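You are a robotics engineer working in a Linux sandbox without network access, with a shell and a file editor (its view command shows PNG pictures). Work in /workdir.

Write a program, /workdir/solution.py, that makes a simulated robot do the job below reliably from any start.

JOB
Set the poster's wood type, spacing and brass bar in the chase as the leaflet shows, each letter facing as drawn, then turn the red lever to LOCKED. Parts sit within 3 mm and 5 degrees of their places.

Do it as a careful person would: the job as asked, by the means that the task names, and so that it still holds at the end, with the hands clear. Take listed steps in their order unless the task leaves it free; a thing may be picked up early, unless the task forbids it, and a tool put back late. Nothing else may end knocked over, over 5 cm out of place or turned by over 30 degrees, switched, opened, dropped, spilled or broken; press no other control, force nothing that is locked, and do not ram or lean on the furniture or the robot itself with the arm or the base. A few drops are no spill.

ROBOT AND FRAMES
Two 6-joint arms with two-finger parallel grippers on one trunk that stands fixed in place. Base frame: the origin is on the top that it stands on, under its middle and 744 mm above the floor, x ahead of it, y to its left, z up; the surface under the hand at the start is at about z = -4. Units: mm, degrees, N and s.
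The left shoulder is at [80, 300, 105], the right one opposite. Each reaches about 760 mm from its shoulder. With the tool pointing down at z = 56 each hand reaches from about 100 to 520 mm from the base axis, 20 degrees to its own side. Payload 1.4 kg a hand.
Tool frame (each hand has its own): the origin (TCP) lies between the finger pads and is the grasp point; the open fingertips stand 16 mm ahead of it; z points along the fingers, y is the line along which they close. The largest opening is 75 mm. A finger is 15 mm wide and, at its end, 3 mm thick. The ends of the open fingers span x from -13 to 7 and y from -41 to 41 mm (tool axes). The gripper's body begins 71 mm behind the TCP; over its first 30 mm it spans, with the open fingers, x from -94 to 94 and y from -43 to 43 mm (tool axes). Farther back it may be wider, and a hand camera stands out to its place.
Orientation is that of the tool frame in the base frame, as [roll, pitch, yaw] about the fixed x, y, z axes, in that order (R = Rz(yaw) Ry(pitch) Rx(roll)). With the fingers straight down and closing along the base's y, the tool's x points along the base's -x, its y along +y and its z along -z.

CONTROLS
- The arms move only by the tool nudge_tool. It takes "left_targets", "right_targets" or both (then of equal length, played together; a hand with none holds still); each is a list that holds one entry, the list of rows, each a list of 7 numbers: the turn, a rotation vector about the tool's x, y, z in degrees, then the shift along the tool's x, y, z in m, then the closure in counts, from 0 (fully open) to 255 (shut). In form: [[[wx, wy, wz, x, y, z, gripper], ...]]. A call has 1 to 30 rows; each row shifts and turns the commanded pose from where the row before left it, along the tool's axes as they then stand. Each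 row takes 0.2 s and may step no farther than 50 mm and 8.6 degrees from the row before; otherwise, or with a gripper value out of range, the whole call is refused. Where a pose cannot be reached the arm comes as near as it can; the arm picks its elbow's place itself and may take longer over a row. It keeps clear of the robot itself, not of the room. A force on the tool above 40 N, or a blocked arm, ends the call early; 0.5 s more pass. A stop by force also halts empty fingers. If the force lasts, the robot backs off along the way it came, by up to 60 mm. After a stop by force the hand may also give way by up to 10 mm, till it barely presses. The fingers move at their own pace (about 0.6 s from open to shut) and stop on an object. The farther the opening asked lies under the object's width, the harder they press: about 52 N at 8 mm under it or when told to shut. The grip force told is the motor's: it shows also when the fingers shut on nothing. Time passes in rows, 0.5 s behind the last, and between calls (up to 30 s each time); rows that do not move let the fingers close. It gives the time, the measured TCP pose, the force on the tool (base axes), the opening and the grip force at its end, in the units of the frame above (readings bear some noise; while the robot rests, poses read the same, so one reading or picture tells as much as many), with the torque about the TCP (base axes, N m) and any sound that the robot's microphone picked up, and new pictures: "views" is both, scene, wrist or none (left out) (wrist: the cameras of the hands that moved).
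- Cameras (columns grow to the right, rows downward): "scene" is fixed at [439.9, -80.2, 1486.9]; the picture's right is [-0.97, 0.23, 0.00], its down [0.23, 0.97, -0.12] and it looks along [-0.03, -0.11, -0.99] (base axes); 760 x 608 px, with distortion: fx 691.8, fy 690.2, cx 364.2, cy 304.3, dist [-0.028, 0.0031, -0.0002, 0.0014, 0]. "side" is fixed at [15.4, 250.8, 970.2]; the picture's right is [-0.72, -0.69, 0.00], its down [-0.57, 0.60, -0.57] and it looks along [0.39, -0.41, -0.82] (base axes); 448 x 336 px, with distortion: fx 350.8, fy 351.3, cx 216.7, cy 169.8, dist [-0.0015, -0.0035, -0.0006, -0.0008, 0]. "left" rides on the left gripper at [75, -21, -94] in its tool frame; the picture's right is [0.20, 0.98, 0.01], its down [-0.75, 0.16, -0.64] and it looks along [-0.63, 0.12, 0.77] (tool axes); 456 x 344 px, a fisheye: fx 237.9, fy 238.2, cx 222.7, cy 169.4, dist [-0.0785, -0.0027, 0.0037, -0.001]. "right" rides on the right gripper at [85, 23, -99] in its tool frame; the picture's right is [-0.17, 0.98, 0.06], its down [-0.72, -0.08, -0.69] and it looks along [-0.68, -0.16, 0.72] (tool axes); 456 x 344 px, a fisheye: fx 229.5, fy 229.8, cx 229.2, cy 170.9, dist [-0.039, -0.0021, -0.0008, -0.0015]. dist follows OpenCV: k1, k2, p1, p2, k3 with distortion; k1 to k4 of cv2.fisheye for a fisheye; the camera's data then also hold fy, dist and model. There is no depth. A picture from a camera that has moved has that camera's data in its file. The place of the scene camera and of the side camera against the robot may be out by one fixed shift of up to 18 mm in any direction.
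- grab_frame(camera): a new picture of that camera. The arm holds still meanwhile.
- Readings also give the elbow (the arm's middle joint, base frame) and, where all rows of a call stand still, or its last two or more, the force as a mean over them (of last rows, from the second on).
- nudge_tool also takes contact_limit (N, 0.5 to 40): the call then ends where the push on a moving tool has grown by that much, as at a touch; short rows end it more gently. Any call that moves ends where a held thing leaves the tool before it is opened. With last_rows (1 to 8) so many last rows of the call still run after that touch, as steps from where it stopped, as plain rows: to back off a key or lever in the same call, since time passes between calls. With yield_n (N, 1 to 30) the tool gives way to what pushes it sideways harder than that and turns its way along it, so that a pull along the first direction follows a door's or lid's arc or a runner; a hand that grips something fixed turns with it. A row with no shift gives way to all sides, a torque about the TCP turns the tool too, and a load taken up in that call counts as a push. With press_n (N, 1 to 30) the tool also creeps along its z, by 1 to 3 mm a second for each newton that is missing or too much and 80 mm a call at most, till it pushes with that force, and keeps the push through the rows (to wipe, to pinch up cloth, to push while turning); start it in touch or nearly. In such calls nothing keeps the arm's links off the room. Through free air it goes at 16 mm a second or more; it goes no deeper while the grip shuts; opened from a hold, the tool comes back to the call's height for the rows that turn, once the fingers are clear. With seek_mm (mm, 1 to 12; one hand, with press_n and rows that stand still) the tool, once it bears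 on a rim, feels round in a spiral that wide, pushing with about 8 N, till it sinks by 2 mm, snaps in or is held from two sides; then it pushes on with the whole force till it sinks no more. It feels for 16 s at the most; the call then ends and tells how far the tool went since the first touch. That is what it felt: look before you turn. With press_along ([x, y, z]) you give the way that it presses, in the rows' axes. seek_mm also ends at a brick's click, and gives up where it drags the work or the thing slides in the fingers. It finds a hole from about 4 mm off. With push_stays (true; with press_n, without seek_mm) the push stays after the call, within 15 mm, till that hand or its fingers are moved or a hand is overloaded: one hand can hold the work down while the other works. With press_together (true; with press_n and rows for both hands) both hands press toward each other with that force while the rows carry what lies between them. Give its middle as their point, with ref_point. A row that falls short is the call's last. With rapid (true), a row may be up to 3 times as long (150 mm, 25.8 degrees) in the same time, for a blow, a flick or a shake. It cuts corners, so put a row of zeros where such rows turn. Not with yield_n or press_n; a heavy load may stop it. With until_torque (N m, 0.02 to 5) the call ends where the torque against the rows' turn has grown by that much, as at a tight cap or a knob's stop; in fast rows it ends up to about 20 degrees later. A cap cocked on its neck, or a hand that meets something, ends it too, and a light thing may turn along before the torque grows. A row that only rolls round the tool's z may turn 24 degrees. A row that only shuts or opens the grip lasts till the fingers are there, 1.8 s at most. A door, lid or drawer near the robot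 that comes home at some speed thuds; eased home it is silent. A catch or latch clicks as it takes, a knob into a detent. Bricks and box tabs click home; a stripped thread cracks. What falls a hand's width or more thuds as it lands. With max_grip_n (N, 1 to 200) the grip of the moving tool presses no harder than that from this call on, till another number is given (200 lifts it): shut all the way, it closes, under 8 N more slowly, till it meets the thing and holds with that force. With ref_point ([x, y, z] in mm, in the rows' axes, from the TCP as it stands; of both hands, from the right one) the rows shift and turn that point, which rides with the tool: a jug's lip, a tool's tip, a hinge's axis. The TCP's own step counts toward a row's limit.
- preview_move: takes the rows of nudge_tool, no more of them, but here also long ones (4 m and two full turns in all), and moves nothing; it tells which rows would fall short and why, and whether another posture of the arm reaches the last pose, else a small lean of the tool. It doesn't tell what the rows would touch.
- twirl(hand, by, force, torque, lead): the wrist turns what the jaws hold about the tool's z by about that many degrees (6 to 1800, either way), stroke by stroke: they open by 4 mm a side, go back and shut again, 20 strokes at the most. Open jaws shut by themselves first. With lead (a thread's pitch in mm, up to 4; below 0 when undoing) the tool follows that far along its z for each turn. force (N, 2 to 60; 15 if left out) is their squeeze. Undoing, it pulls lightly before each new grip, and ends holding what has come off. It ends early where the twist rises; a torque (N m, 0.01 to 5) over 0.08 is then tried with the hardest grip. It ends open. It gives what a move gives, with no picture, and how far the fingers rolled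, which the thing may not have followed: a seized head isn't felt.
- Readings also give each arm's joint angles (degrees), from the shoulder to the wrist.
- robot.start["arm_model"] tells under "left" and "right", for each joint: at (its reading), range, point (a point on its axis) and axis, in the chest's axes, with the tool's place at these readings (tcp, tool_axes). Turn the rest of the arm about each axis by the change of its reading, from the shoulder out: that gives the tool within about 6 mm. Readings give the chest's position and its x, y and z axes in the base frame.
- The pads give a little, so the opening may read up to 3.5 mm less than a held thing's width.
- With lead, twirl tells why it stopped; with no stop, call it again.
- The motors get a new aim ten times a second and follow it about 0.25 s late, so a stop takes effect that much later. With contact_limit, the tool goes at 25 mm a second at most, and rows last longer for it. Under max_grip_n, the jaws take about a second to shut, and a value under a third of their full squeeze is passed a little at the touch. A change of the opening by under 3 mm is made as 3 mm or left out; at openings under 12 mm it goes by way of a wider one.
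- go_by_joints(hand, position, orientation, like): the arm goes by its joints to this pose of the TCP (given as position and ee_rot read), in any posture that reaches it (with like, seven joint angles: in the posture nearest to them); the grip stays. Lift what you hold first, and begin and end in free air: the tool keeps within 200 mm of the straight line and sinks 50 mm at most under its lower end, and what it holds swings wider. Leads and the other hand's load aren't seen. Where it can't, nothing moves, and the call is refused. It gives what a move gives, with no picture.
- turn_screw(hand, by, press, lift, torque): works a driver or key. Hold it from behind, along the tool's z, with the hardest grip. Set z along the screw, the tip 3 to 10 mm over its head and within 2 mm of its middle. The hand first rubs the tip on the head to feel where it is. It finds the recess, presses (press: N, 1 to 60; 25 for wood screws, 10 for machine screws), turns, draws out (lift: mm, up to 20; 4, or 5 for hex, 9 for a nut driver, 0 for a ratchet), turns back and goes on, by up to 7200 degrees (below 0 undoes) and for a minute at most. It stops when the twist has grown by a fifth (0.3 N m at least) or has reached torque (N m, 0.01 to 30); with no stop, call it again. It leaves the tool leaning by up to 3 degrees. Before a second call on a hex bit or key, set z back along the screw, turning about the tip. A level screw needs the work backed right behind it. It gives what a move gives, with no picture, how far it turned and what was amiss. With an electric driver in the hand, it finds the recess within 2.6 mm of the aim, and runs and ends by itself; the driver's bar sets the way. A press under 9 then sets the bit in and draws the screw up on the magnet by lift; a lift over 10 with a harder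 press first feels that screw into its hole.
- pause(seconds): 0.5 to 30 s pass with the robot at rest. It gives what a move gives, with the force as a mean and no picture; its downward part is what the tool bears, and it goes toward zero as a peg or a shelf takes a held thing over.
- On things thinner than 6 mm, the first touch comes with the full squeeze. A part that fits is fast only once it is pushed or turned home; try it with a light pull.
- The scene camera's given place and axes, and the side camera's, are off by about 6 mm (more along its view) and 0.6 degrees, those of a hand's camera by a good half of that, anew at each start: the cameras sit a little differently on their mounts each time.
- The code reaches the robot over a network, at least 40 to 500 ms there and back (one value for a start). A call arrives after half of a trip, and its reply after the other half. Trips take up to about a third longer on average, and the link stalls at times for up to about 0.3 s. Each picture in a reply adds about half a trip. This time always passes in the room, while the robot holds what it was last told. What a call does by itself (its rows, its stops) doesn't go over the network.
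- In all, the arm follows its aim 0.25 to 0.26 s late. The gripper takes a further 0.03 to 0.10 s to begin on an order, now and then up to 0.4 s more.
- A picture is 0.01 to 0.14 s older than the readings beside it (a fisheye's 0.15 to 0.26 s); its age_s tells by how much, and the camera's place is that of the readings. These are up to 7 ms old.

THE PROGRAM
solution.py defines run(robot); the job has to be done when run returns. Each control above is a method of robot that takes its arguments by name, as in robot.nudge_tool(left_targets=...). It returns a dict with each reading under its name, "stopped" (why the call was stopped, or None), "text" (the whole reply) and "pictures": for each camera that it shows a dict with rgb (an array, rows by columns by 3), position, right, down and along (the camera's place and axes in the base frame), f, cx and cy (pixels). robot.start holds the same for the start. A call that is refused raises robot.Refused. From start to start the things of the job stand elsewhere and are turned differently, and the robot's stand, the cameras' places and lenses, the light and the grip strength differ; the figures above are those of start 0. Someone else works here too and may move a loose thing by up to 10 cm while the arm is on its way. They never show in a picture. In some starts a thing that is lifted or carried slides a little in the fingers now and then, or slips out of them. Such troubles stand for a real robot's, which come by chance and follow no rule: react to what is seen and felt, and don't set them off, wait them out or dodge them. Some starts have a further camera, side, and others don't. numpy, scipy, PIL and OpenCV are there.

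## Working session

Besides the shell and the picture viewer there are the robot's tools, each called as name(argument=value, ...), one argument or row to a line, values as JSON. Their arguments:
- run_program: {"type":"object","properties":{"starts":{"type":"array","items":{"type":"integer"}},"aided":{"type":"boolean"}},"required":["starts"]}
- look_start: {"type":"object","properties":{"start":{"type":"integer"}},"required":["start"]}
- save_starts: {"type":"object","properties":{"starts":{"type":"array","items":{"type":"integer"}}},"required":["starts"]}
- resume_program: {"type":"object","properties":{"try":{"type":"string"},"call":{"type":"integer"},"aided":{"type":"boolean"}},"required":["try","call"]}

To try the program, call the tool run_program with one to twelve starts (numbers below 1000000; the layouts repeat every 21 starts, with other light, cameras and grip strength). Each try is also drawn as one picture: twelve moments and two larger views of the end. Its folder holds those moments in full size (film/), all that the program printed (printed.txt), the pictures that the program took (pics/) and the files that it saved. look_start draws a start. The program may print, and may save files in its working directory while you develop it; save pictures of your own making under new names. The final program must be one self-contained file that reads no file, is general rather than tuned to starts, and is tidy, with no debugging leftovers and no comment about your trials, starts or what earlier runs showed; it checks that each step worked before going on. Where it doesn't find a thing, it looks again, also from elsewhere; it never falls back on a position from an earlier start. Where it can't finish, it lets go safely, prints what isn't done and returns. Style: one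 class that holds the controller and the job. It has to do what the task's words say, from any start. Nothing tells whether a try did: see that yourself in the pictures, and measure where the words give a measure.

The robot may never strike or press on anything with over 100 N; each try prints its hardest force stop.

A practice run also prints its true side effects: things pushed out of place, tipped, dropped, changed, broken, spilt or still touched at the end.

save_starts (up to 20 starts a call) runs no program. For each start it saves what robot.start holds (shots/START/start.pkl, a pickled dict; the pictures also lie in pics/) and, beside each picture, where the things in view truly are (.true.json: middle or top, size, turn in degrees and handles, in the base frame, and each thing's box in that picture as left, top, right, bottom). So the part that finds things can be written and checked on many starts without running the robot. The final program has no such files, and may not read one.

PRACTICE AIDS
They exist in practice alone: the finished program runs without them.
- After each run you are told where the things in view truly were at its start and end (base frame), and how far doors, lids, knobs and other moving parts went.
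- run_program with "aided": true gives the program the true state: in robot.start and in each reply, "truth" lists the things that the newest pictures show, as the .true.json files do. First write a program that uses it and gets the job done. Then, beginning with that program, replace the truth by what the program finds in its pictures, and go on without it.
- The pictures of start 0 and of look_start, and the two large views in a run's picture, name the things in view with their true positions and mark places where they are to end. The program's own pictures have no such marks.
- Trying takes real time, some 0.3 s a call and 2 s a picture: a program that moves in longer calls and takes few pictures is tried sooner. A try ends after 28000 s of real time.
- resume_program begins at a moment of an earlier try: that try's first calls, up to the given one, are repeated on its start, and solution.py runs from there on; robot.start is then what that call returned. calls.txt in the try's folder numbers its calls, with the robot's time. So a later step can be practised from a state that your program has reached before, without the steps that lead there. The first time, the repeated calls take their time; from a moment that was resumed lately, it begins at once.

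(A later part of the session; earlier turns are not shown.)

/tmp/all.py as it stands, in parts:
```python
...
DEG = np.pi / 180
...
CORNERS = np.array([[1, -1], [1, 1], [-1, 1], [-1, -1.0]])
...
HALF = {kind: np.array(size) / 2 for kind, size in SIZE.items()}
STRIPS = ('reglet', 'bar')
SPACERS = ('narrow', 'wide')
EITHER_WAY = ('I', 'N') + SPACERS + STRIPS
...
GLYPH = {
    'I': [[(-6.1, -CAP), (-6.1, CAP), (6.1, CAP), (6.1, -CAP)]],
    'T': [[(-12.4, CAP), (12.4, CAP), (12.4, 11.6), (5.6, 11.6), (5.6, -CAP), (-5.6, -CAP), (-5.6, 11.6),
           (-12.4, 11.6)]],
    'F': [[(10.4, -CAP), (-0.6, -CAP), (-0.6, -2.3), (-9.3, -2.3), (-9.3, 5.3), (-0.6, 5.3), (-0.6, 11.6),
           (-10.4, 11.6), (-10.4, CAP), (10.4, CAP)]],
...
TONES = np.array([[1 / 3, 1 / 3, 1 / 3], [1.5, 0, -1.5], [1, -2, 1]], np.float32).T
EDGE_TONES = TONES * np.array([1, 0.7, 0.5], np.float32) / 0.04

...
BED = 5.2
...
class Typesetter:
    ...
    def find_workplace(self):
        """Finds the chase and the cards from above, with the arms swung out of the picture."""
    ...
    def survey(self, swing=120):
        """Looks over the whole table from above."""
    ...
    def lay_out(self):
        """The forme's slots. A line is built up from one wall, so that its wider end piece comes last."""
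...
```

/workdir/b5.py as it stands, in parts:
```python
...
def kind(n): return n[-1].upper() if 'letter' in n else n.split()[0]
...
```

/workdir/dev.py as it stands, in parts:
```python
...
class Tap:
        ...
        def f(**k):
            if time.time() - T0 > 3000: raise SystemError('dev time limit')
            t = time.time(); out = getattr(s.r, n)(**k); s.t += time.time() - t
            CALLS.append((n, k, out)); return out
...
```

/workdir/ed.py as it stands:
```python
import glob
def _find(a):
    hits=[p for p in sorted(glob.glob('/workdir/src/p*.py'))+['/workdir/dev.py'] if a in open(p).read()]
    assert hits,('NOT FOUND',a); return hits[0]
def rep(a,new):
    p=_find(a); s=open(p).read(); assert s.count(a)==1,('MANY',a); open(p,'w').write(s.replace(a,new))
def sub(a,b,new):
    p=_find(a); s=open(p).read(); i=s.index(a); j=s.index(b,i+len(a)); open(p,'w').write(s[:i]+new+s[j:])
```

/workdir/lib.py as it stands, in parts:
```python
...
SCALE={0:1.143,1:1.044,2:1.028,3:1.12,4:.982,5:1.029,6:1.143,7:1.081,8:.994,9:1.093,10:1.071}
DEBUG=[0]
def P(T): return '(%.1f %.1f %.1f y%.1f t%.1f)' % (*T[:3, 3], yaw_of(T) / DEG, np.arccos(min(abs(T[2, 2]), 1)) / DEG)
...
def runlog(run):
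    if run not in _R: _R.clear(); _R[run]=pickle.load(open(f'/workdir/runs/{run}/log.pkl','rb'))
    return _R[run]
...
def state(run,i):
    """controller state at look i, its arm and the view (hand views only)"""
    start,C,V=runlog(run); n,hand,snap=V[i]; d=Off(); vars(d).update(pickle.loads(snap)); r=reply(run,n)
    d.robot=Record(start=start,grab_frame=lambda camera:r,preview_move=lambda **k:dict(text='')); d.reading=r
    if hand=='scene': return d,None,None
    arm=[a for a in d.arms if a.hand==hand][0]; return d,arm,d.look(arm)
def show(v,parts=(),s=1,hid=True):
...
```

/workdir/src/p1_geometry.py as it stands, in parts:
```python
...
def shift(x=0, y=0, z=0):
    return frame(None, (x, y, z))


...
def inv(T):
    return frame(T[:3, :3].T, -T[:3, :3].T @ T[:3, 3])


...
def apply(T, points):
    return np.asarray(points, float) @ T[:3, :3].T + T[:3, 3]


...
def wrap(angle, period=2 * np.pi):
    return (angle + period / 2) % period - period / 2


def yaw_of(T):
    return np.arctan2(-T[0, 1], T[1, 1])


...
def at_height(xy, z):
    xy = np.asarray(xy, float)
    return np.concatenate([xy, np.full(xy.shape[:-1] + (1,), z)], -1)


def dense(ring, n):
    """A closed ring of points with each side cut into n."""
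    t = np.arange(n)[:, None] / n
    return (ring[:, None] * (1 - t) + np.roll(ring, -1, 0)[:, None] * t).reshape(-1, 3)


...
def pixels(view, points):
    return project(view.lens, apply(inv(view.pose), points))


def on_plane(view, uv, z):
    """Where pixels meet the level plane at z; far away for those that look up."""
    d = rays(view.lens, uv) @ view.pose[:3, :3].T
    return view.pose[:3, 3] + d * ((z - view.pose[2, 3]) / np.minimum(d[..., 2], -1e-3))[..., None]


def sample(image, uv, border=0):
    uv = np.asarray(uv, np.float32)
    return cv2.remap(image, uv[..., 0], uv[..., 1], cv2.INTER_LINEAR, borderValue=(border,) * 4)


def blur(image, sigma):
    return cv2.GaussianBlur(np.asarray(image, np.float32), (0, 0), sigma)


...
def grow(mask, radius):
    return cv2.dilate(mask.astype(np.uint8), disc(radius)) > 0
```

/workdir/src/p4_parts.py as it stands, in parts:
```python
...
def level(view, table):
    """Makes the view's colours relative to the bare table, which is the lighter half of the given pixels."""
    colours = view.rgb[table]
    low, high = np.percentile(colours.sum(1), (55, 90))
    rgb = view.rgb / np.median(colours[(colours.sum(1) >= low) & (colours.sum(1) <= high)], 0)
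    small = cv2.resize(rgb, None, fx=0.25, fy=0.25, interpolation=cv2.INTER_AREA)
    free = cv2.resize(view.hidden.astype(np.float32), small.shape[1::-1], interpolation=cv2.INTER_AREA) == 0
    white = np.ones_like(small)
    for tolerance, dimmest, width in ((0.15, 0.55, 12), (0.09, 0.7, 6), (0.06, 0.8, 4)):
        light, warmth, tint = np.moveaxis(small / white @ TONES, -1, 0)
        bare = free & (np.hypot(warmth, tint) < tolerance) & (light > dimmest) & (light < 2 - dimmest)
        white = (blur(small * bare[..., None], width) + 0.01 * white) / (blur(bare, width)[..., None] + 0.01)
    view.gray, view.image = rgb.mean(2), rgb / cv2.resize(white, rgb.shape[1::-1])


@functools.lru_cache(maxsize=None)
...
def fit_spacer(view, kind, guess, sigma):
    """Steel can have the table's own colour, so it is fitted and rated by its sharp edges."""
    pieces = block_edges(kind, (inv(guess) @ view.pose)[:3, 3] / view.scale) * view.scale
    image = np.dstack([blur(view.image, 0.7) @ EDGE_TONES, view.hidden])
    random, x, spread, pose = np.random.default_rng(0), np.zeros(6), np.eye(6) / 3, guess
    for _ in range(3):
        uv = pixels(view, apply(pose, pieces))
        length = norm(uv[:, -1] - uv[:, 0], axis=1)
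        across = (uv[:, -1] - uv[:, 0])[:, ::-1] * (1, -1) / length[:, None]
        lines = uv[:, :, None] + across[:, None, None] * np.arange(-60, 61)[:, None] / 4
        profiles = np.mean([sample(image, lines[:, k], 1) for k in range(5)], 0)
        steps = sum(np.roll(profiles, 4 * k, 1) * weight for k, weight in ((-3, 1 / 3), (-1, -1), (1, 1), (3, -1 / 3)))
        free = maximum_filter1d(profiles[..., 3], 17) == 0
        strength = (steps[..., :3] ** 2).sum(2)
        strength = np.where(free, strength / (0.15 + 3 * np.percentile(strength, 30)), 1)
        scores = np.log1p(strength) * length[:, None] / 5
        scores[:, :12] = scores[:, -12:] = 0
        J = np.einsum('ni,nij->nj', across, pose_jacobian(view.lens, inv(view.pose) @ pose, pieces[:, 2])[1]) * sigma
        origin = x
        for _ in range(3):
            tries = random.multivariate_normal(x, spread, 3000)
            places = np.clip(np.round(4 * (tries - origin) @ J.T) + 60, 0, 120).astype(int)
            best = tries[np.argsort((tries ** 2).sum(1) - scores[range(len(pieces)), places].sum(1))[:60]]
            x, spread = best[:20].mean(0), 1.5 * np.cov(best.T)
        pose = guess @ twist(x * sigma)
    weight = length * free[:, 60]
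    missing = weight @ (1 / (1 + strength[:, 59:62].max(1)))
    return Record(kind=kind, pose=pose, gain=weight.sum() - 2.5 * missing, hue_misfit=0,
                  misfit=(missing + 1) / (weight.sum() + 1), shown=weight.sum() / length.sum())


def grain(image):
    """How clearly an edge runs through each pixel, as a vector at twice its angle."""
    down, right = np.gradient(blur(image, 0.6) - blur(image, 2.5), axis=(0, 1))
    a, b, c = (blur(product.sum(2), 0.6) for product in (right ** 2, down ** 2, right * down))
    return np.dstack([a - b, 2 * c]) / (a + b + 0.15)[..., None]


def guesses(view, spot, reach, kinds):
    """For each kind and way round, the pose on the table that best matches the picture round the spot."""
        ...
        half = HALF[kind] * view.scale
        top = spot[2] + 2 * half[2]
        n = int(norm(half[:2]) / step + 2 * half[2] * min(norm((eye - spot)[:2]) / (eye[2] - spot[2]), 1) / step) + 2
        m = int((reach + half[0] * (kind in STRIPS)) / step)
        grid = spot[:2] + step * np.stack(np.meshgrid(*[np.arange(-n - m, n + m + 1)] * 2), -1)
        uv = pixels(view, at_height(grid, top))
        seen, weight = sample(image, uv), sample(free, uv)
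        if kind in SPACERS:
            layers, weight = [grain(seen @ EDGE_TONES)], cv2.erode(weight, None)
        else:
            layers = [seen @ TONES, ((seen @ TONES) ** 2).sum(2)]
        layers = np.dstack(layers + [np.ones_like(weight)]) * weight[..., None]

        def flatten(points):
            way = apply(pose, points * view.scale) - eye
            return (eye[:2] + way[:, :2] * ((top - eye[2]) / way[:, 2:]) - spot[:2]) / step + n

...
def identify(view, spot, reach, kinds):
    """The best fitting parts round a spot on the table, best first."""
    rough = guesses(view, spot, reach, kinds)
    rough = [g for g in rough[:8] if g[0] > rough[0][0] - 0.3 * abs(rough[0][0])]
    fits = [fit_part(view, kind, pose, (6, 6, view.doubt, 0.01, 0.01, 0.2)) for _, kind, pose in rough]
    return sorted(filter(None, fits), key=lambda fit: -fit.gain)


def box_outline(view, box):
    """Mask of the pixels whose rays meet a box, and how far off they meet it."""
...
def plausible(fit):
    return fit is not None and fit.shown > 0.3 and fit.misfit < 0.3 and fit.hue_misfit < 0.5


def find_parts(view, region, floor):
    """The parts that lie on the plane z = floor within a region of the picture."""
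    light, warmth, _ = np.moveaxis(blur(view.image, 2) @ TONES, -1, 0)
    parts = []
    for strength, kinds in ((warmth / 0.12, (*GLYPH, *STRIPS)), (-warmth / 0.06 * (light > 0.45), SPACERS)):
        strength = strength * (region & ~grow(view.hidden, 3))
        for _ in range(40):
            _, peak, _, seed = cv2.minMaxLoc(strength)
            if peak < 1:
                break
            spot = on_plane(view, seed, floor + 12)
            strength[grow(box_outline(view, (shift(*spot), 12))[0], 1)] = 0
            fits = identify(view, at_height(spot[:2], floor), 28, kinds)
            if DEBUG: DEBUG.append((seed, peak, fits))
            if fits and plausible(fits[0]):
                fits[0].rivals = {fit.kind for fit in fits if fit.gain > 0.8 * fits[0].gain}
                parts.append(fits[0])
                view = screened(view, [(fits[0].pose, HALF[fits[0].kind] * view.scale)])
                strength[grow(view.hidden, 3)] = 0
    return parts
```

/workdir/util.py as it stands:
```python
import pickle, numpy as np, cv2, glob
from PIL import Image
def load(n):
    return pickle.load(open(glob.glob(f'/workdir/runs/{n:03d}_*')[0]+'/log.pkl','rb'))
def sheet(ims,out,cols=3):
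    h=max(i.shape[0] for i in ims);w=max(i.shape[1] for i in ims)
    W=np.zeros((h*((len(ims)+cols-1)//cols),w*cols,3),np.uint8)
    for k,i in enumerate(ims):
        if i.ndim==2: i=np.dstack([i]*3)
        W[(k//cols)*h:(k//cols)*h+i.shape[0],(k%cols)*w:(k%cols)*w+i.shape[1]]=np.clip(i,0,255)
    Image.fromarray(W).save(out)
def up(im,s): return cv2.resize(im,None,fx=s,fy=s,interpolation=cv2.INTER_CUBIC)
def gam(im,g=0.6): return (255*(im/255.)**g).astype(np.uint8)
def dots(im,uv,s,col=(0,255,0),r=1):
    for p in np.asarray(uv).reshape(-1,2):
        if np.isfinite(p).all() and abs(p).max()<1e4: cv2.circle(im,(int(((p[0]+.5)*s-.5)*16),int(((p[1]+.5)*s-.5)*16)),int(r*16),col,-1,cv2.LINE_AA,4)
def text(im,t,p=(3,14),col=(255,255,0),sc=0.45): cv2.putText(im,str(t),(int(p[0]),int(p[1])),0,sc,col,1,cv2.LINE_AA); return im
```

```bash
cd /workdir && python3 - <<'EOF'
from ed import *
sub('''    light, warmth, _ = np.moveaxis(blur(view.image, 2)''','''        strength = strength * (region''','''    warmth, parts = blur(view.image, 2) @ TONES[:, 1], []
    edges = norm(grain(view.image @ EDGE_TONES), axis=2) * ~grow(view.hidden | (warmth > 0.2), 3)
    for strength, kinds in ((warmth / 0.12, (*GLYPH, *STRIPS)), (blur(edges, 5) / 0.15, SPACERS)):
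''')
rep('''        for _ in range(40):
            _, peak''','''        for _ in range(60):
            _, peak''')
rep('''            if DEBUG: DEBUG.append((seed, peak, fits))
''','''            if DEBUG: DEBUG.append((seed, peak, fits, kinds))
''')
EOF
cat > f6.py <<'EOF'
# survey on saved starts
from lib import *
import json,os,time,sys,lib
from multiprocessing import Pool
cv2.setNumThreads(1)
class S(Typesetter):
    def park(s,*a): pass
    def learn_arm(s,*a): pass
    def take_in(s,v,*a): s.v=v; super().take_in(v,*a)
def one(s):
    st=pickle.load(open(f'shots/{s}/start.pkl','rb')); tr=json.load(open(f'shots/{s}/pics/000_scene.true.json'))['things']
    d=S(Record(start=st,grab_frame=lambda camera:st)); del DEBUG[1:]
    try: d.find_workplace()
    except RuntimeError as e: return '%d %s'%(s,e),[]
    d.scale=SCALE[s%21]; d.lay_out(); t=time.time(); d.survey(); t=time.time()-t; v=d.v; o='%d %.0fs n=%d '%(s,t,len(d.loose)); left=list(d.loose); ims=[]
    def crop(c,lab):
        c=np.array(c).astype(int); im=np.pad(show(v),((30,30),(30,30),(0,0)))[c[1]:c[1]+60,c[0]:c[0]+60]; ims.append(text(up(im,2),lab))
    for x in tr:
        if 'box' not in x: continue
        k=x['name'].split(); k=k[2].upper() if k[0]=='poster' else k[0]; b=x['box']; c=np.array([b[0]+b[2],b[1]+b[3]])/2
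        if v.hidden[b[1]:b[3],b[0]:b[2]].mean()>.1: left=[p for p in left if norm(pixels(v,p.pose[:3,3][None])[0]-c)>8]; continue
        m=[p for p in left if norm(pixels(v,p.pose[:3,3][None])[0]-c)<8]
        if not m: o+='MISS:%s '%k; crop(c,'%d miss %s'%(s,k)); continue
        left=[p for p in left if p is not m[0]]
        dy=wrap(yaw_of(inv(d.arms[0].base)@m[0].pose)-x['yaw']*DEG,np.pi if k in EITHER_WAY else 2*np.pi)/DEG
        if m[0].kind!=k or abs(dy)>8: o+='WRONG:%s>%s(%.0f) '%(k,m[0].kind,dy); crop(c,'%d %s>%s'%(s,k,m[0].kind))
    o+='| extra '+' '.join(p.kind for p in left); ks=[p.kind for p in left]
    for p in left:
        if p.kind not in ('9','narrow','bar') or ks.count(p.kind)>1: crop(pixels(v,p.pose[:3,3][None])[0],'%d x %s'%(s,p.kind))
    sp=[x for x in DEBUG[1:] if x[3]==SPACERS and x[2]]
    o+=' | %d seeds '%len(sp)+' '.join('%d:%.1f/%.2f'%(i,x[1],x[2][0].misfit) for i,x in enumerate(sp) if x[2][0].misfit<.33)
    return o,ims
if __name__=='__main__':
    I=[]
    for o,ims in Pool(2).imap(one,list(map(int,sys.argv[1:])) or sorted(map(int,os.listdir('shots')))): print(o); I+=ims
    sheet(I[:96],'v/a.png',12)
EOF
time python3 f6.py 42 43 44 45 46 47 48 49 50 51 52 63 64 65 66 67 68 69 70 71
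```

```text
42 46s n=23 | extra bar wide narrow wide narrow wide wide narrow | 60 seeds 0:5.3/0.21 1:4.9/0.07 2:4.8/0.24 3:4.8/0.07 4:4.6/0.09 5:4.4/0.19 6:4.4/0.05 7:4.4/0.05 8:4.3/0.05 9:4.3/0.04 10:4.2/0.08 11:3.9/0.25 12:3.8/0.09 13:3.8/0.06 14:3.7/0.08 15:3.7/0.12 16:3.6/0.06 18:3.5/0.06 19:3.5/0.07 20:3.3/0.07 21:3.3/0.07 22:3.3/0.07 24:3.2/0.08 26:3.0/0.07 27:3.0/0.10 28:2.9/0.33 29:2.8/0.07 30:2.8/0.06 31:2.8/0.04 32:2.8/0.07 35:2.7/0.07 36:2.7/0.19 38:2.6/0.25 39:2.6/0.15 40:2.6/0.26 41:2.6/0.10 42:2.6/0.07 43:2.6/0.11 44:2.5/0.30 45:2.5/0.05 46:2.5/0.31 49:2.4/0.05 51:2.4/0.08 52:2.4/0.08 54:2.3/0.11 59:2.3/0.11
43 the chase is not in sight
44 42s n=28 | extra bar 9 wide wide wide wide narrow narrow narrow narrow wide narrow narrow narrow | 64 seeds 0:4.6/0.07 1:4.6/0.12 2:4.4/0.29 3:4.3/0.08 4:4.2/0.08 5:3.8/0.15 6:3.7/0.13 7:3.6/0.16 8:3.5/0.14 9:3.5/0.28 10:3.4/0.10 11:3.3/0.06 12:3.3/0.15 13:3.2/0.22 14:3.2/0.24 16:3.0/0.25 17:3.0/0.16 18:2.9/0.11 19:2.8/0.24 21:2.8/0.25 22:2.8/0.06 23:2.8/0.32 24:2.7/0.11 26:2.6/0.33 30:2.5/0.31 31:2.4/0.13 37:2.3/0.07 38:2.2/0.06 43:2.2/0.16 47:2.1/0.13 48:2.1/0.26 51:2.0/0.10 56:2.0/0.19 57:2.0/0.16 58:2.0/0.06 60:2.8/0.07 61:2.0/0.08 62:1.7/0.06 63:1.3/0.06
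45 the chase is not in sight
46 46s n=26 WRONG:wide>narrow(-1) | extra bar 9 wide narrow narrow narrow wide wide narrow narrow | 60 seeds 0:4.8/0.17 1:4.6/0.04 2:4.6/0.06 3:4.5/0.14 4:4.4/0.09 5:4.4/0.06 6:4.2/0.29 7:4.1/0.18 8:4.1/0.14 9:4.0/0.17 10:3.9/0.30 11:3.7/0.33 12:3.5/0.05 13:3.4/0.09 14:3.4/0.12 16:3.2/0.06 17:3.1/0.27 18:3.1/0.12 19:3.1/0.32 21:2.8/0.07 23:2.8/0.27 24:2.7/0.06 26:2.7/0.07 30:2.6/0.06 31:2.6/0.07 40:2.5/0.20 42:2.5/0.19 46:2.4/0.06 47:2.4/0.28 48:2.4/0.09 50:2.3/0.09
47 71s n=41 MISS:narrow MISS:reglet MISS:wide | extra bar reglet reglet 9 N M I wide narrow wide wide narrow wide narrow narrow narrow narrow narrow wide wide narrow wide wide wide wide wide narrow wide wide narrow narrow | 60 seeds 0:5.5/0.06 1:5.5/0.06 2:5.3/0.15 3:5.2/0.18 4:5.1/0.19 5:5.1/0.15 7:5.0/0.24 8:5.0/0.18 9:4.8/0.19 10:4.8/0.27 11:4.8/0.05 12:4.8/0.24 13:4.8/0.07 14:4.8/0.07 15:4.7/0.21 16:4.7/0.20 17:4.7/0.21 18:4.7/0.25 19:4.6/0.22 20:4.5/0.19 21:4.5/0.30 22:4.5/0.15 23:4.5/0.26 24:4.5/0.31 25:4.5/0.07 26:4.5/0.24 27:4.5/0.20 28:4.4/0.31 29:4.4/0.12 30:4.4/0.06 31:4.4/0.30 32:4.4/0.26 33:4.4/0.14 34:4.4/0.22 37:4.3/0.12 38:4.3/0.22 39:4.3/0.07 40:4.3/0.05 41:4.3/0.24 42:4.2/0.03 43:4.2/0.07 44:4.2/0.29 45:4.1/0.05 46:4.1/0.20 47:4.1/0.28 48:4.1/0.05 49:4.1/0.06 50:4.1/0.07 51:4.1/0.21 52:4.0/0.17 54:4.0/0.21 55:4.0/0.20 56:4.0/0.15 57:3.9/0.20 58:3.9/0.15 59:3.9/0.06
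48 the chase is not in sight
49 46s n=26 WRONG:wide>wide(-81) | extra bar narrow wide narrow narrow wide wide narrow narrow wide narrow narrow | 60 seeds 0:5.2/0.15 1:5.0/0.28 2:4.2/0.11 3:4.1/0.06 4:4.1/0.04 5:3.9/0.06 6:3.9/0.11 7:3.9/0.05 8:3.7/0.11 10:3.5/0.04 11:3.5/0.06 12:3.4/0.05 13:3.3/0.10 15:3.2/0.22 19:3.0/0.11 20:3.0/0.06 22:2.8/0.06 24:2.8/0.08 26:2.7/0.06 28:2.7/0.06 30:2.7/0.12 36:2.5/0.11 37:2.5/0.08 42:2.4/0.32 50:2.4/0.10 55:2.3/0.06 57:2.3/0.11 58:2.3/0.25 59:2.3/0.06
50 46s n=27 WRONG:wide>narrow(-8) | extra bar 9 narrow narrow wide wide narrow narrow narrow wide wide wide narrow narrow | 103 seeds 0:5.2/0.28 1:4.6/0.13 2:4.6/0.10 4:4.5/0.07 6:4.5/0.24 7:4.4/0.32 8:4.4/0.05 11:4.3/0.25 13:4.3/0.24 14:4.1/0.08 15:4.0/0.14 16:4.0/0.19 17:3.6/0.29 18:3.6/0.08 19:3.6/0.08 20:3.5/0.04 21:3.5/0.24 22:3.5/0.13 23:3.4/0.24 25:3.3/0.23 28:3.3/0.16 30:3.2/0.33 32:3.1/0.10 34:3.1/0.10 38:3.1/0.32 41:3.0/0.10 47:2.9/0.05 48:2.9/0.26 51:2.8/0.19 53:2.7/0.32 54:2.7/0.27 55:2.7/0.10 59:2.6/0.09
51 49s n=38 | extra bar reglet 9 narrow narrow wide narrow wide narrow narrow wide wide wide wide wide wide wide wide wide narrow narrow narrow narrow narrow | 60 seeds 0:5.5/0.11 1:4.7/0.07 2:4.6/0.15 3:4.6/0.10 4:4.4/0.04 5:4.3/0.24 6:4.3/0.04 7:4.2/0.20 8:4.1/0.12 9:3.8/0.22 10:3.7/0.19 11:3.6/0.24 12:3.5/0.13 14:3.4/0.18 15:3.4/0.16 16:3.4/0.13 17:3.4/0.09 18:3.4/0.04 19:3.3/0.04 20:3.3/0.08 21:3.2/0.08 22:3.2/0.08 28:2.9/0.06 30:2.8/0.19 34:2.7/0.29 35:2.7/0.12 39:2.6/0.28 40:2.6/0.06 42:2.6/0.06 44:2.5/0.22 48:2.5/0.25 54:2.4/0.26 55:2.4/0.16 57:2.4/0.07
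52 the chase is not in sight
63 45s n=25 | extra bar 9 wide wide wide wide wide wide narrow narrow | 60 seeds 0:5.2/0.09 1:4.9/0.05 2:4.8/0.06 3:4.6/0.06 4:4.6/0.06 5:4.4/0.04 6:4.2/0.09 7:4.1/0.10 8:4.1/0.10 9:4.0/0.04 10:3.8/0.07 11:3.8/0.09 12:3.7/0.20 13:3.7/0.16 14:3.5/0.05 15:3.5/0.05 16:3.4/0.26 17:3.4/0.32 18:3.3/0.18 19:3.3/0.08 20:3.3/0.05 24:3.1/0.21 25:3.0/0.16 26:3.0/0.21 30:2.9/0.07 32:2.9/0.22 33:2.8/0.08 36:2.7/0.28 41:2.7/0.20 43:2.7/0.29 45:2.6/0.16 47:2.6/0.17 48:2.6/0.28
64 the chase is not in sight
65 the chase is not in sight
66 the chase is not in sight
67 51s n=27 | extra bar 9 wide narrow wide narrow wide narrow narrow wide wide | 108 seeds 0:4.8/0.13 1:4.7/0.12 2:4.6/0.11 3:4.6/0.16 4:4.4/0.19 5:4.4/0.08 6:4.4/0.09 7:4.3/0.13 8:4.1/0.11 9:3.8/0.29 10:3.8/0.05 11:3.6/0.23 13:3.4/0.29 14:3.3/0.19 16:3.3/0.13 19:3.2/0.05 21:3.1/0.22 22:3.1/0.05 24:3.0/0.18 25:3.0/0.10 31:2.7/0.08 33:2.7/0.24 37:2.6/0.05 38:2.6/0.17 40:2.6/0.09 47:2.5/0.06 48:2.5/0.16 55:2.4/0.14
68 55s n=42 MISS:narrow MISS:reglet MISS:reglet | extra bar reglet reglet 9 N I wide narrow wide narrow narrow narrow wide narrow narrow wide narrow wide narrow narrow narrow wide narrow wide narrow wide wide narrow wide narrow wide | 60 seeds 0:5.4/0.09 1:5.3/0.07 2:5.2/0.05 3:5.1/0.16 4:5.0/0.13 5:5.0/0.19 6:5.0/0.10 7:4.9/0.30 8:4.9/0.18 9:4.9/0.23 10:4.9/0.23 11:4.9/0.11 12:4.9/0.18 13:4.8/0.09 15:4.8/0.27 16:4.8/0.19 17:4.8/0.13 19:4.6/0.33 20:4.6/0.24 21:4.6/0.19 22:4.6/0.07 24:4.5/0.10 25:4.5/0.22 28:4.4/0.17 30:4.4/0.20 31:4.4/0.27 32:4.4/0.08 33:4.4/0.07 34:4.4/0.31 35:4.4/0.19 36:4.4/0.17 37:4.4/0.10 38:4.4/0.22 39:4.3/0.20 40:4.3/0.25 41:4.2/0.05 42:4.2/0.05 43:4.2/0.07 44:4.2/0.14 45:4.2/0.13 46:4.2/0.13 47:4.1/0.12 48:4.0/0.14 49:4.0/0.10 50:4.0/0.25 51:3.9/0.14 52:3.9/0.14 53:3.9/0.11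 56:3.8/0.27 57:3.8/0.05 58:3.8/0.26 59:3.8/0.20
69 the chase is not in sight
70 41s n=25 | extra bar narrow wide wide narrow wide narrow wide wide wide | 60 seeds 0:5.1/0.04 1:4.5/0.04 2:4.4/0.27 3:4.1/0.26 4:3.8/0.07 5:3.6/0.10 6:3.5/0.14 8:3.4/0.18 9:3.3/0.03 10:3.2/0.14 11:3.1/0.06 12:3.1/0.12 15:3.0/0.21 16:2.9/0.16 17:2.9/0.05 18:2.9/0.05 19:2.9/0.04 20:2.8/0.17 22:2.8/0.23 24:2.8/0.09 26:2.7/0.07 27:2.7/0.25 28:2.7/0.31 29:2.6/0.15 34:2.6/0.07 35:2.6/0.10 36:2.6/0.11 39:2.5/0.08 45:2.5/0.09 57:2.3/0.15
71 42s n=30 | extra bar 9 narrow wide wide wide wide wide wide wide narrow wide wide wide narrow narrow | 104 seeds 0:5.4/0.12 1:4.7/0.07 2:4.6/0.26 3:4.6/0.03 4:4.5/0.22 5:4.5/0.23 6:4.5/0.06 7:4.4/0.04 8:4.3/0.11 9:4.0/0.06 10:3.9/0.22 11:3.9/0.10 12:3.8/0.17 13:3.8/0.11 14:3.8/0.05 16:3.7/0.19 17:3.6/0.18 18:3.5/0.31 19:3.5/0.10 20:3.5/0.07 21:3.5/0.16 23:3.5/0.07 25:3.4/0.30 26:3.4/0.28 27:3.3/0.13 28:3.2/0.11 30:3.2/0.07 32:3.0/0.25 33:3.0/0.32 34:3.0/0.21 35:3.0/0.11 37:2.9/0.05 38:2.9/0.08 39:2.9/0.07 43:2.7/0.07 46:2.7/0.20 56:2.6/0.09 57:2.5/0.09 59:2.5/0.09
real	5m55.883s
user	11m34.078s
sys	0m2.115s
```

```bash
cd /workdir && python3 - <<'EOF'
from ed import *
rep('''    image = np.dstack([blur(view.image, 0.7) @ EDGE_TONES, view.hidden])
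    random, x, spread, pose''','''    hidden = view.hidden.astype(np.float32)
    random, x, spread, pose''')
rep('''        profiles = np.mean([sample(image, lines[:, k], 1) for k in range(5)], 0)
''','''        profiles, covered = (sum(sample(image, lines[:, k], 1) for k in range(5)) / 5 for image in (view.tones, hidden))
''')
rep('''        free = maximum_filter1d(profiles[..., 3], 17) == 0
        strength = (steps[..., :3] ** 2).sum(2)
        strength = np.where(free, strength / (0.15 + 3 * np.percentile(strength, 30)), 1)''','''        free, strength = maximum_filter1d(covered, 17) == 0, ((steps / FAINT) ** 2).sum(2)
        strength = np.where(free, strength / ((0.15 if view.close else 0.5) + 3 * np.percentile(strength, 30)), 1)''')
rep('''EDGE_TONES = TONES * np.array([1, 0.7, 0.5], np.float32) / 0.04''','''FAINT = np.array([0.04, 0.06, 0.08], np.float32)''')
rep('''grain(seen @ EDGE_TONES)''','''grain(seen @ TONES / FAINT)''')
rep('''grain(view.image @ EDGE_TONES)''','''grain(view.tones / FAINT)''')
rep('''rgb / cv2.resize(white, rgb.shape[1::-1])
''','''rgb / cv2.resize(white, rgb.shape[1::-1])
    view.tones = blur(view.image, 0.7) @ TONES
''')
rep('''    return Record(kind=kind, pose=pose, gain=weight.sum() - 2.5 * missing, hue_misfit=0,''','''    grid = at_height(np.stack(np.meshgrid(*[np.linspace(-1, 1, 7)] * 2), -1) * (HALF[kind][:2] - 4), HALF[kind][2])
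    uv = pixels(view, apply(pose, grid * view.scale))
    top = sample(view.tones, uv)[sample(hidden, uv, 1) == 0]
    return Record(top=top, kind=kind, pose=pose, gain=weight.sum() - 2.5 * missing, hue_misfit=0,''')
EOF
cat > f7.py <<'EOF'
from lib import *
import time
print('TRUE')
rows=[]
for s,v,T in pickle.load(open('spacer_scenes.pkl','rb')):
    v.tones=blur(v.image,.7)@TONES; v.hidden=grow(blur(v.gray,1.5)<.33,1)
    for k,c,t in T:
        spot=at_height(on_plane(v,c,8)[:2],0); g=guesses(v,spot,20,SPACERS); f=identify(v,spot,20,SPACERS)[0]
        dy=wrap(yaw_of(f.pose)-t['yaw']*DEG,np.pi)/DEG
        if len(f.top)<3: continue
        r=(g[0][0],f.gain,f.misfit,f.shown,*np.median(f.top,0),f.top[:,0].std()); 
        if f.kind!=k or abs(dy)>5 or f.misfit>.25 or r[-1]>.05: print(s,k,f.kind,'%.0f'%dy,np.array(r))
        else: rows.append((k,r))
for k in SPACERS: print(k,np.percentile([r for kk,r in rows if kk==k],(0,5,50,95,100),0))
rows=[]
for run,n,v,part in pickle.load(open('spacer_views.pkl','rb')):
    v.tones=blur(v.image,.7)@TONES; spot=apply(part.pose,(0,0,-HALF[part.kind][2]*v.scale)); g=guesses(v,spot,20,SPACERS); f=identify(v,spot,20,SPACERS)[0]
    if f.misfit<.4: rows.append((g[0][0],f.gain,f.misfit,f.shown,*np.median(f.top,0),f.top[:,0].std()))
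print(np.percentile(rows,(0,5,50,95,100),0))
EOF
time python3 f7.py
```

```text
TRUE
4 wide narrow 1 [33.84 26.31  0.21  0.82  0.82 -0.13  0.01  0.08]
5 wide wide 0 [-3.35 16.83  0.33  1.    0.93 -0.12 -0.03  0.01]
8 wide narrow 89 [48.76 31.68  0.22  1.    1.18 -0.17  0.02  0.02]
10 narrow narrow -2 [19.21 19.02  0.29  1.    0.99 -0.1  -0.02  0.02]
10 wide wide 89 [66.38 41.34  0.22  1.    1.09 -0.11 -0.01  0.08]
24 narrow narrow 1 [22.86 19.79  0.27  1.    0.84 -0.13  0.08  0.01]
25 wide wide 2 [84.36 39.01  0.08  0.57  0.7  -0.09 -0.    0.08]
26 narrow narrow -3 [26.18 28.52  0.26  1.    1.   -0.13  0.02  0.02]
29 wide narrow -28 [-18.23 -27.97   0.58   1.     0.97  -0.     0.     0.06]
30 wide narrow -90 [-8.29  9.13  0.35  1.    0.91 -0.12  0.02  0.01]
44 wide wide -0 [29.49 28.94  0.26  1.    0.94 -0.17  0.08  0.03]
46 narrow narrow 0 [43.4  19.96  0.27  1.    0.83 -0.13  0.03  0.01]
46 wide wide -2 [39.33 32.06  0.24  0.79  0.76 -0.11  0.02  0.07]
47 narrow narrow 0 [12.43 20.74  0.27  1.    0.9  -0.1  -0.02  0.01]
47 wide wide -90 [65.16 36.6   0.24  1.    0.95 -0.1  -0.02  0.03]
49 wide wide 1 [-5.96 17.67  0.32  1.    0.85 -0.09  0.02  0.04]
50 wide narrow -17 [22.7  12.95  0.11  0.24  0.57 -0.05 -0.01  0.13]
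51 narrow narrow -2 [45.85 27.43  0.26  1.    0.91 -0.05 -0.03  0.02]
64 narrow narrow 0 [25.35 15.95  0.32  1.    0.71 -0.11  0.04  0.01]
64 wide wide 1 [69.83 32.64  0.26  1.    0.76 -0.13  0.05  0.01]
70 narrow narrow 1 [13.64 19.78  0.28  1.    0.79 -0.14  0.04  0.01]
71 narrow narrow -1 [33.36 24.35  0.26  1.    0.84 -0.14  0.    0.02]
narrow [[21.38 23.65  0.06  1.    0.69 -0.25 -0.04  0.  ]
 [29.19 25.99  0.08  1.    0.71 -0.2  -0.03  0.01]
 [49.95 39.31  0.19  1.    0.9  -0.13  0.02  0.01]
 [71.4  58.87  0.24  1.    1.17 -0.06  0.08  0.03]
 [77.84 62.83  0.25  1.    1.26  0.08  0.1   0.04]]
wide [[ 26.63  33.34   0.04   0.83   0.66  -0.22  -0.05   0.01]
 [ 35.34  35.1    0.05   1.     0.79  -0.2   -0.03   0.01]
 [ 88.63  62.32   0.16   1.     0.95  -0.13   0.02   0.02]
 [134.17  97.62   0.24   1.     1.19  -0.05   0.1    0.03]
 [138.8  103.08   0.24   1.     1.2    0.05   0.15   0.04]]
[[  6.35  87.49   0.05   0.94   0.62  -0.2   -0.03   0.02]
 [ 23.56  92.95   0.06   1.     0.67  -0.17  -0.01   0.02]
 [ 50.6  129.33   0.12   1.     0.79  -0.1    0.03   0.04]
 [ 84.08 179.38   0.18   1.     0.99  -0.04   0.08   0.1 ]
 [102.29 206.11   0.19   1.     1.07   0.01   0.09   0.11]]
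real	0m15.602s
user	0m17.980s
sys	0m1.753s
```

```bash
cd /workdir && cat > f8.py <<'EOF'
# cache first surveys of real runs
from lib import *
import re
out={}
for r in sorted(glob.glob('runs/01[0-9]_start*')):
    run=r[5:]; s=int(run.split('start')[1])
    try: V=runlog(run)[2]
    except Exception: continue
    I=[i for i,x in enumerate(V) if x[1]=='scene' and i>3]
    if not I: continue
    d=state(run,I[0])[0]; out[s]=({k:v for k,v in vars(d).items() if k!='robot'},d.robot.start)
pickle.dump(out,open('surveys.pkl','wb')); print(list(out))
R=pickle.load(open('det.pkl','rb')); print([r[0] for r in R])
EOF
python3 f8.py; python3 - <<'EOF'
from ed import *
rep('(a + b + 0.15)','(a + b + 0.06)')
rep('(0.15 if view.close else 0.5)','(0.15 if view.close else 0.3)')
rep('''    rough = [g for g in rough[:8] if g[0] > rough[0][0] - 0.3 * abs(rough[0][0])]
''','''    rough = [g for g in rough[:8] if g[0] > rough[0][0] - 0.3 * abs(rough[0][0]) and (g[0] > 0 or g[1] not in SPACERS)]
''')
EOF
cat > f9.py <<'EOF'
from lib import *
import time,sys
from multiprocessing import Pool
cv2.setNumThreads(1)
D=pickle.load(open('surveys.pkl','rb'))
class S(Off):
    def take_in(s,v,*a): s.v=v; super().take_in(v,*a)
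def one(s):
    d=S(); vars(d).update(D[s][0]); d.robot=Record(start=D[s][1],grab_frame=lambda camera:d.reading); del DEBUG[1:]
    t=time.time(); d.survey(); t=time.time()-t; v=d.v; ims=[]
    sp=[x for x in DEBUG[1:] if x[3]==SPACERS]; o='%d %.0fs n=%d seeds %d'%(s,t,len(d.loose),len(sp))
    for i,x in enumerate(sp):
        if x[2] and x[2][0].misfit<.36:
            f=x[2][0]; c=pixels(v,f.pose[:3,3][None])[0].astype(int); im=up(np.pad(show(v),((30,30),(30,30),(0,0)))[c[1]:c[1]+60,c[0]:c[0]+60],2)
            text(im,'%d %s #%d %.1f'%(s,f.kind[0],i,x[1]),col=(255,0,0)); text(im,'%.2f %.2f %.2f'%(f.misfit,f.shown,f.hue_misfit),(3,100),(255,0,0))
            if hasattr(f,'top') and len(f.top): text(im,'%.1f %.2f %.2f'%(*np.median(f.top,0)[:2],f.top[:,0].std()),(3,115),(255,0,0))
            ims.append(im)
    return o,ims
if __name__=='__main__':
    I=[]
    for o,ims in Pool(2).imap(one,list(map(int,sys.argv[1:])) or list(D)): print(o); I+=ims
    sheet(I[:96],'v/a.png',12)
EOF
time python3 f9.py
```

```text
[0, 1, 2, 5, 3, 4, 8, 9, 10, 21, 22, 6, 7]
[1, 10, 23, 28, 3, 42, 46, 5, 50, 6, 9]
0 45s n=24 seeds 120
1 51s n=27 seeds 62
2 51s n=29 seeds 75
5 47s n=28 seeds 103
3 44s n=26 seeds 60
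4 43s n=22 seeds 60
8 45s n=27 seeds 60
9 48s n=27 seeds 101
10 42s n=25 seeds 60
21 42s n=23 seeds 60
22 52s n=26 seeds 60
6 46s n=28 seeds 60
7 42s n=29 seeds 61
real	5m20.821s
user	9m55.668s
sys	0m1.790s
```

View /workdir/v/a.png

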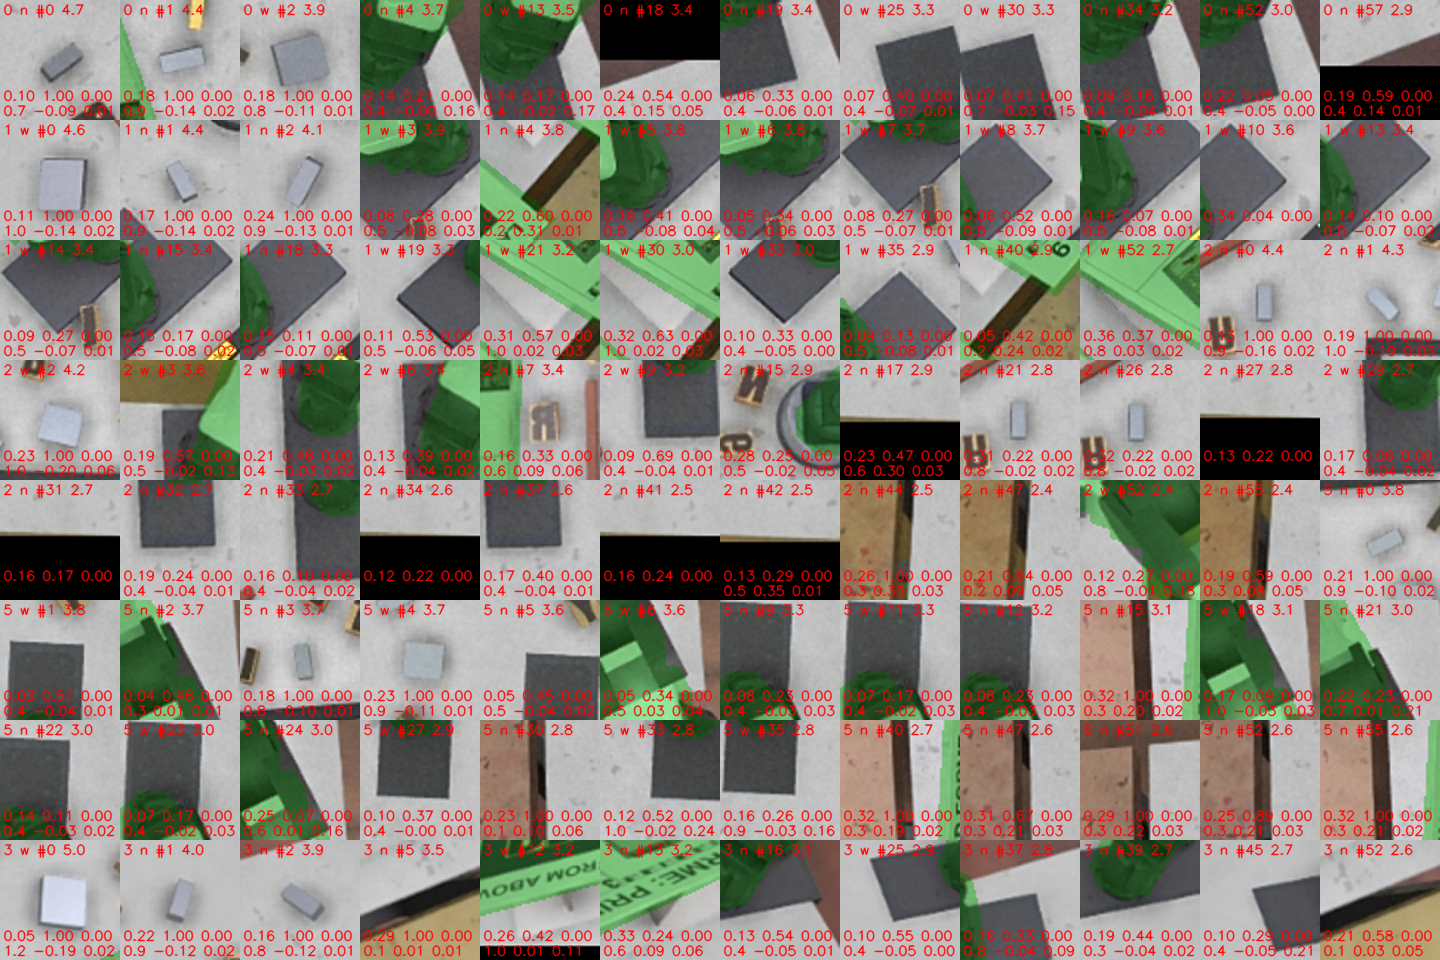

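```bash
cd /workdir && python3 - <<'EOF'
from ed import *
sub('''    grid = at_height(np.stack(np.meshgrid(*[np.linspace(-1, 1, 7)]''','''def grain''','''    uv = pixels(view, apply(pose, dense(at_height(CORNERS / 2, 1), 3) * HALF[kind] * view.scale))
    light, warmth, _ = sample(view.tones, uv[None])[0].T
    unlike = ((light < 0.5) | (np.abs(warmth + 0.1) > 0.25)) & (sample(hidden, uv[None], 1)[0] == 0)
    return Record(kind=kind, pose=pose, gain=weight.sum() - 2.5 * missing, misfit=(missing + 1) / (weight.sum() + 1),
                  hue_misfit=unlike.sum() / 6, shown=weight.sum() / length.sum())


''')
sub('''    warmth, parts = blur(view.image, 2)''','''                fits[0].rivals''','''    light, warmth, _ = np.moveaxis(blur(view.tones, 2), -1, 0)
    zoom = min(view.pose[2, 3] / view.lens['f'] / 1.8, 1)
    edges = norm(grain(cv2.resize(view.tones / FAINT, None, fx=zoom, fy=zoom, interpolation=cv2.INTER_AREA)), axis=2)
    edges = cv2.resize(edges, light.shape[::-1]) * ~grow(view.hidden | (warmth > 0.2) | (light < 0.5), 3 / zoom)
    parts = []
    for strength, kinds, tries in ((warmth / 0.12, (*GLYPH, *STRIPS), 40), (blur(edges, 5 / zoom) / 0.35, SPACERS, 15)):
        strength = strength * (region & ~grow(view.hidden, 3))
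        for _ in range(tries):
            _, peak, _, seed = cv2.minMaxLoc(strength)
            if peak < 1:
                break
            spot = on_plane(view, seed, floor + 12)
            strength[grow(box_outline(view, (shift(*spot), 12 + 8 * (kinds == SPACERS)))[0], 1)] = 0
            fits = identify(view, at_height(spot[:2], floor), 28, kinds)
            if DEBUG: DEBUG.append((seed, peak, fits, kinds))
            if fits and plausible(fits[0]) and (fits[0].shown > 0.6 or kinds != SPACERS):
''')
EOF
export OMP_NUM_THREADS=1 OPENBLAS_NUM_THREADS=1; python3 -c "
import cProfile,pstats,f9
cProfile.run('print(f9.one(3)[0])','/tmp/p'); pstats.Stats('/tmp/p').sort_stats('cumtime').print_stats(14)" | tail -22 | cut -c1-140; time python3 f9.py
```

```text
         1413982 function calls (1413796 primitive calls) in 40.383 seconds

   Ordered by: cumulative time
   List reduced from 338 to 14 due to restriction <14>

   ncalls  tottime  percall  cumtime  percall filename:lineno(function)
        1    0.000    0.000   40.383   40.383 {built-in method builtins.exec}
        1    0.000    0.000   40.383   40.383 <string>:1(<module>)
        1    0.000    0.000   40.383   40.383 /workdir/f9.py:8(one)
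        1    0.003    0.003   40.350   40.350 /tmp/all.py:1211(survey)
        1    0.000    0.000   35.189   35.189 /workdir/f9.py:7(take_in)
        1    0.007    0.007   35.189   35.189 /tmp/all.py:1165(take_in)
        2    0.019    0.010   34.769   17.384 /tmp/all.py:717(find_parts)
       31    0.002    0.000   34.606    1.116 /tmp/all.py:681(identify)
       31    0.278    0.009   33.388    1.077 /tmp/all.py:632(guesses)
    24160   32.293    0.001   32.293    0.001 {matchTemplate}
        1    0.043    0.043    4.909    4.909 /tmp/all.py:425(find_cards)
    14880    0.598    0.000    2.552    0.000 /tmp/all.py:668(patterns)
     6843    0.256    0.000    1.722    0.000 /tmp/all.py:497(render)
    48206    1.363    0.000    1.363    0.000 {method 'reduce' of 'numpy.ufunc' objects}


0 38s n=19 seeds 15
1 46s n=21 seeds 15
2 44s n=19 seeds 15
5 38s n=19 seeds 15
3 39s n=19 seeds 15
4 39s n=19 seeds 15
8 40s n=19 seeds 15
9 39s n=19 seeds 15
10 38s n=19 seeds 15
21 38s n=19 seeds 15
22 45s n=19 seeds 15
6 41s n=19 seeds 15
7 34s n=20 seeds 15
real	4m36.199s
user	8m35.487s
sys	0m1.434s
```

```bash
cd /workdir && export OMP_NUM_THREADS=1 OPENBLAS_NUM_THREADS=1; sed -i 's/x\[2\]\[0\].misfit<.36:/x[2][0].misfit<.36 and x[2][0].hue_misfit<.5 and x[2][0].shown>.5:/' f9.py; python3 f9.py 1 7 && cp v/a.png v/b.png; cat > f10.py <<'EOF'
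# spacer finding only, in saved scenes and close views
from lib import *
import lib
_id=lib.identify
lib.identify=lambda v,s,r,k: _id(v,s,r,k) if k==SPACERS else []
miss=[]
for s,v,T in pickle.load(open('spacer_scenes.pkl','rb')):
    v.tones=blur(v.image,.7)@TONES; v.hidden=grow(blur(v.gray,1.5)<.33,1)
    for k,c,t in T:
        reg=np.zeros(v.hidden.shape,np.uint8); cv2.circle(reg,tuple(c.astype(int)),30,1,-1); del DEBUG[1:]
        fs=[f for f in find_parts(v,reg>0,0) if norm(pixels(v,f.pose[:3,3][None])[0]-c)<6 and f.kind==k]
        if not fs: print(s,k,[('%.1f'%x[1],[(f.kind,'%.2f %.2f %.2f'%(f.misfit,f.shown,f.hue_misfit)) for f in x[2][:1]]) for x in DEBUG[1:] if x[3]==SPACERS][:2])
pk=[]
for run,n,v,part in pickle.load(open('spacer_views.pkl','rb')):
    v.tones=blur(v.image,.7)@TONES; spots=on_plane(v,np.indices(v.gray.shape).T[...,::-1].transpose(1,0,2),8); del DEBUG[1:]
    fs=find_parts(v,norm(spots-v.pose[:3,3],axis=-1)<2*v.pose[2,3],-BED*v.scale); ok=[f for f in fs if norm((f.pose-part.pose)[:2,3])<15 and f.kind==part.kind]
    sp=[x for x in DEBUG[1:] if x[3]==SPACERS]
    pk+=['%d/%d:%.1f'%(i,len(sp),x[1]) for i,x in enumerate(sp) if ok and x[2] and x[2][0] is ok[0]]
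    if not ok or len(fs)>1: print(run,n,[(f.kind,P(f.pose),'%.2f %.2f'%(f.misfit,f.shown)) for f in fs])
print(*pk)
EOF
time python3 f10.py
```

```text
1 40s n=21 seeds 15
7 37s n=20 seeds 15
4 wide [('1.7', [('narrow', '0.16 0.82 0.00')]), ('1.5', [('narrow', '0.11 1.00 0.00')])]
8 wide [('2.2', [('narrow', '0.19 1.00 0.00')]), ('2.1', [('narrow', '0.15 0.52 0.00')])]
29 wide [('2.3', [('narrow', '0.39 1.00 1.00')]), ('2.2', [('narrow', '0.39 1.00 1.00')])]
50 wide [('1.3', [('narrow', '0.09 0.23 0.17')]), ('1.1', [('narrow', '0.14 0.14 0.00')])]
011_start0 60 []
015_start22 70 [('narrow', '(-205.3 153.6 0.3 y74.1 t0.0)', '0.16 0.88')]
0/2:1.1 0/5:2.1 0/6:2.2 0/9:2.2 0/4:2.0 0/3:2.2 0/5:2.1 0/4:2.2 0/3:2.2 0/4:2.2 0/6:2.1 0/6:2.2 0/5:2.1 0/6:2.0 0/3:1.9 0/2:2.0 0/5:2.1 0/5:1.7 0/8:1.8 0/3:2.1 0/3:1.8 0/4:2.0 0/4:2.1 1/7:1.9 0/7:2.0 0/6:1.6 0/5:2.1 0/8:1.7 0/3:2.1 0/5:1.9 0/3:2.2 0/8:2.2 0/6:1.9 0/2:1.8 0/7:1.9 0/4:2.1
real	0m45.831s
user	0m42.985s
sys	0m2.810s
```

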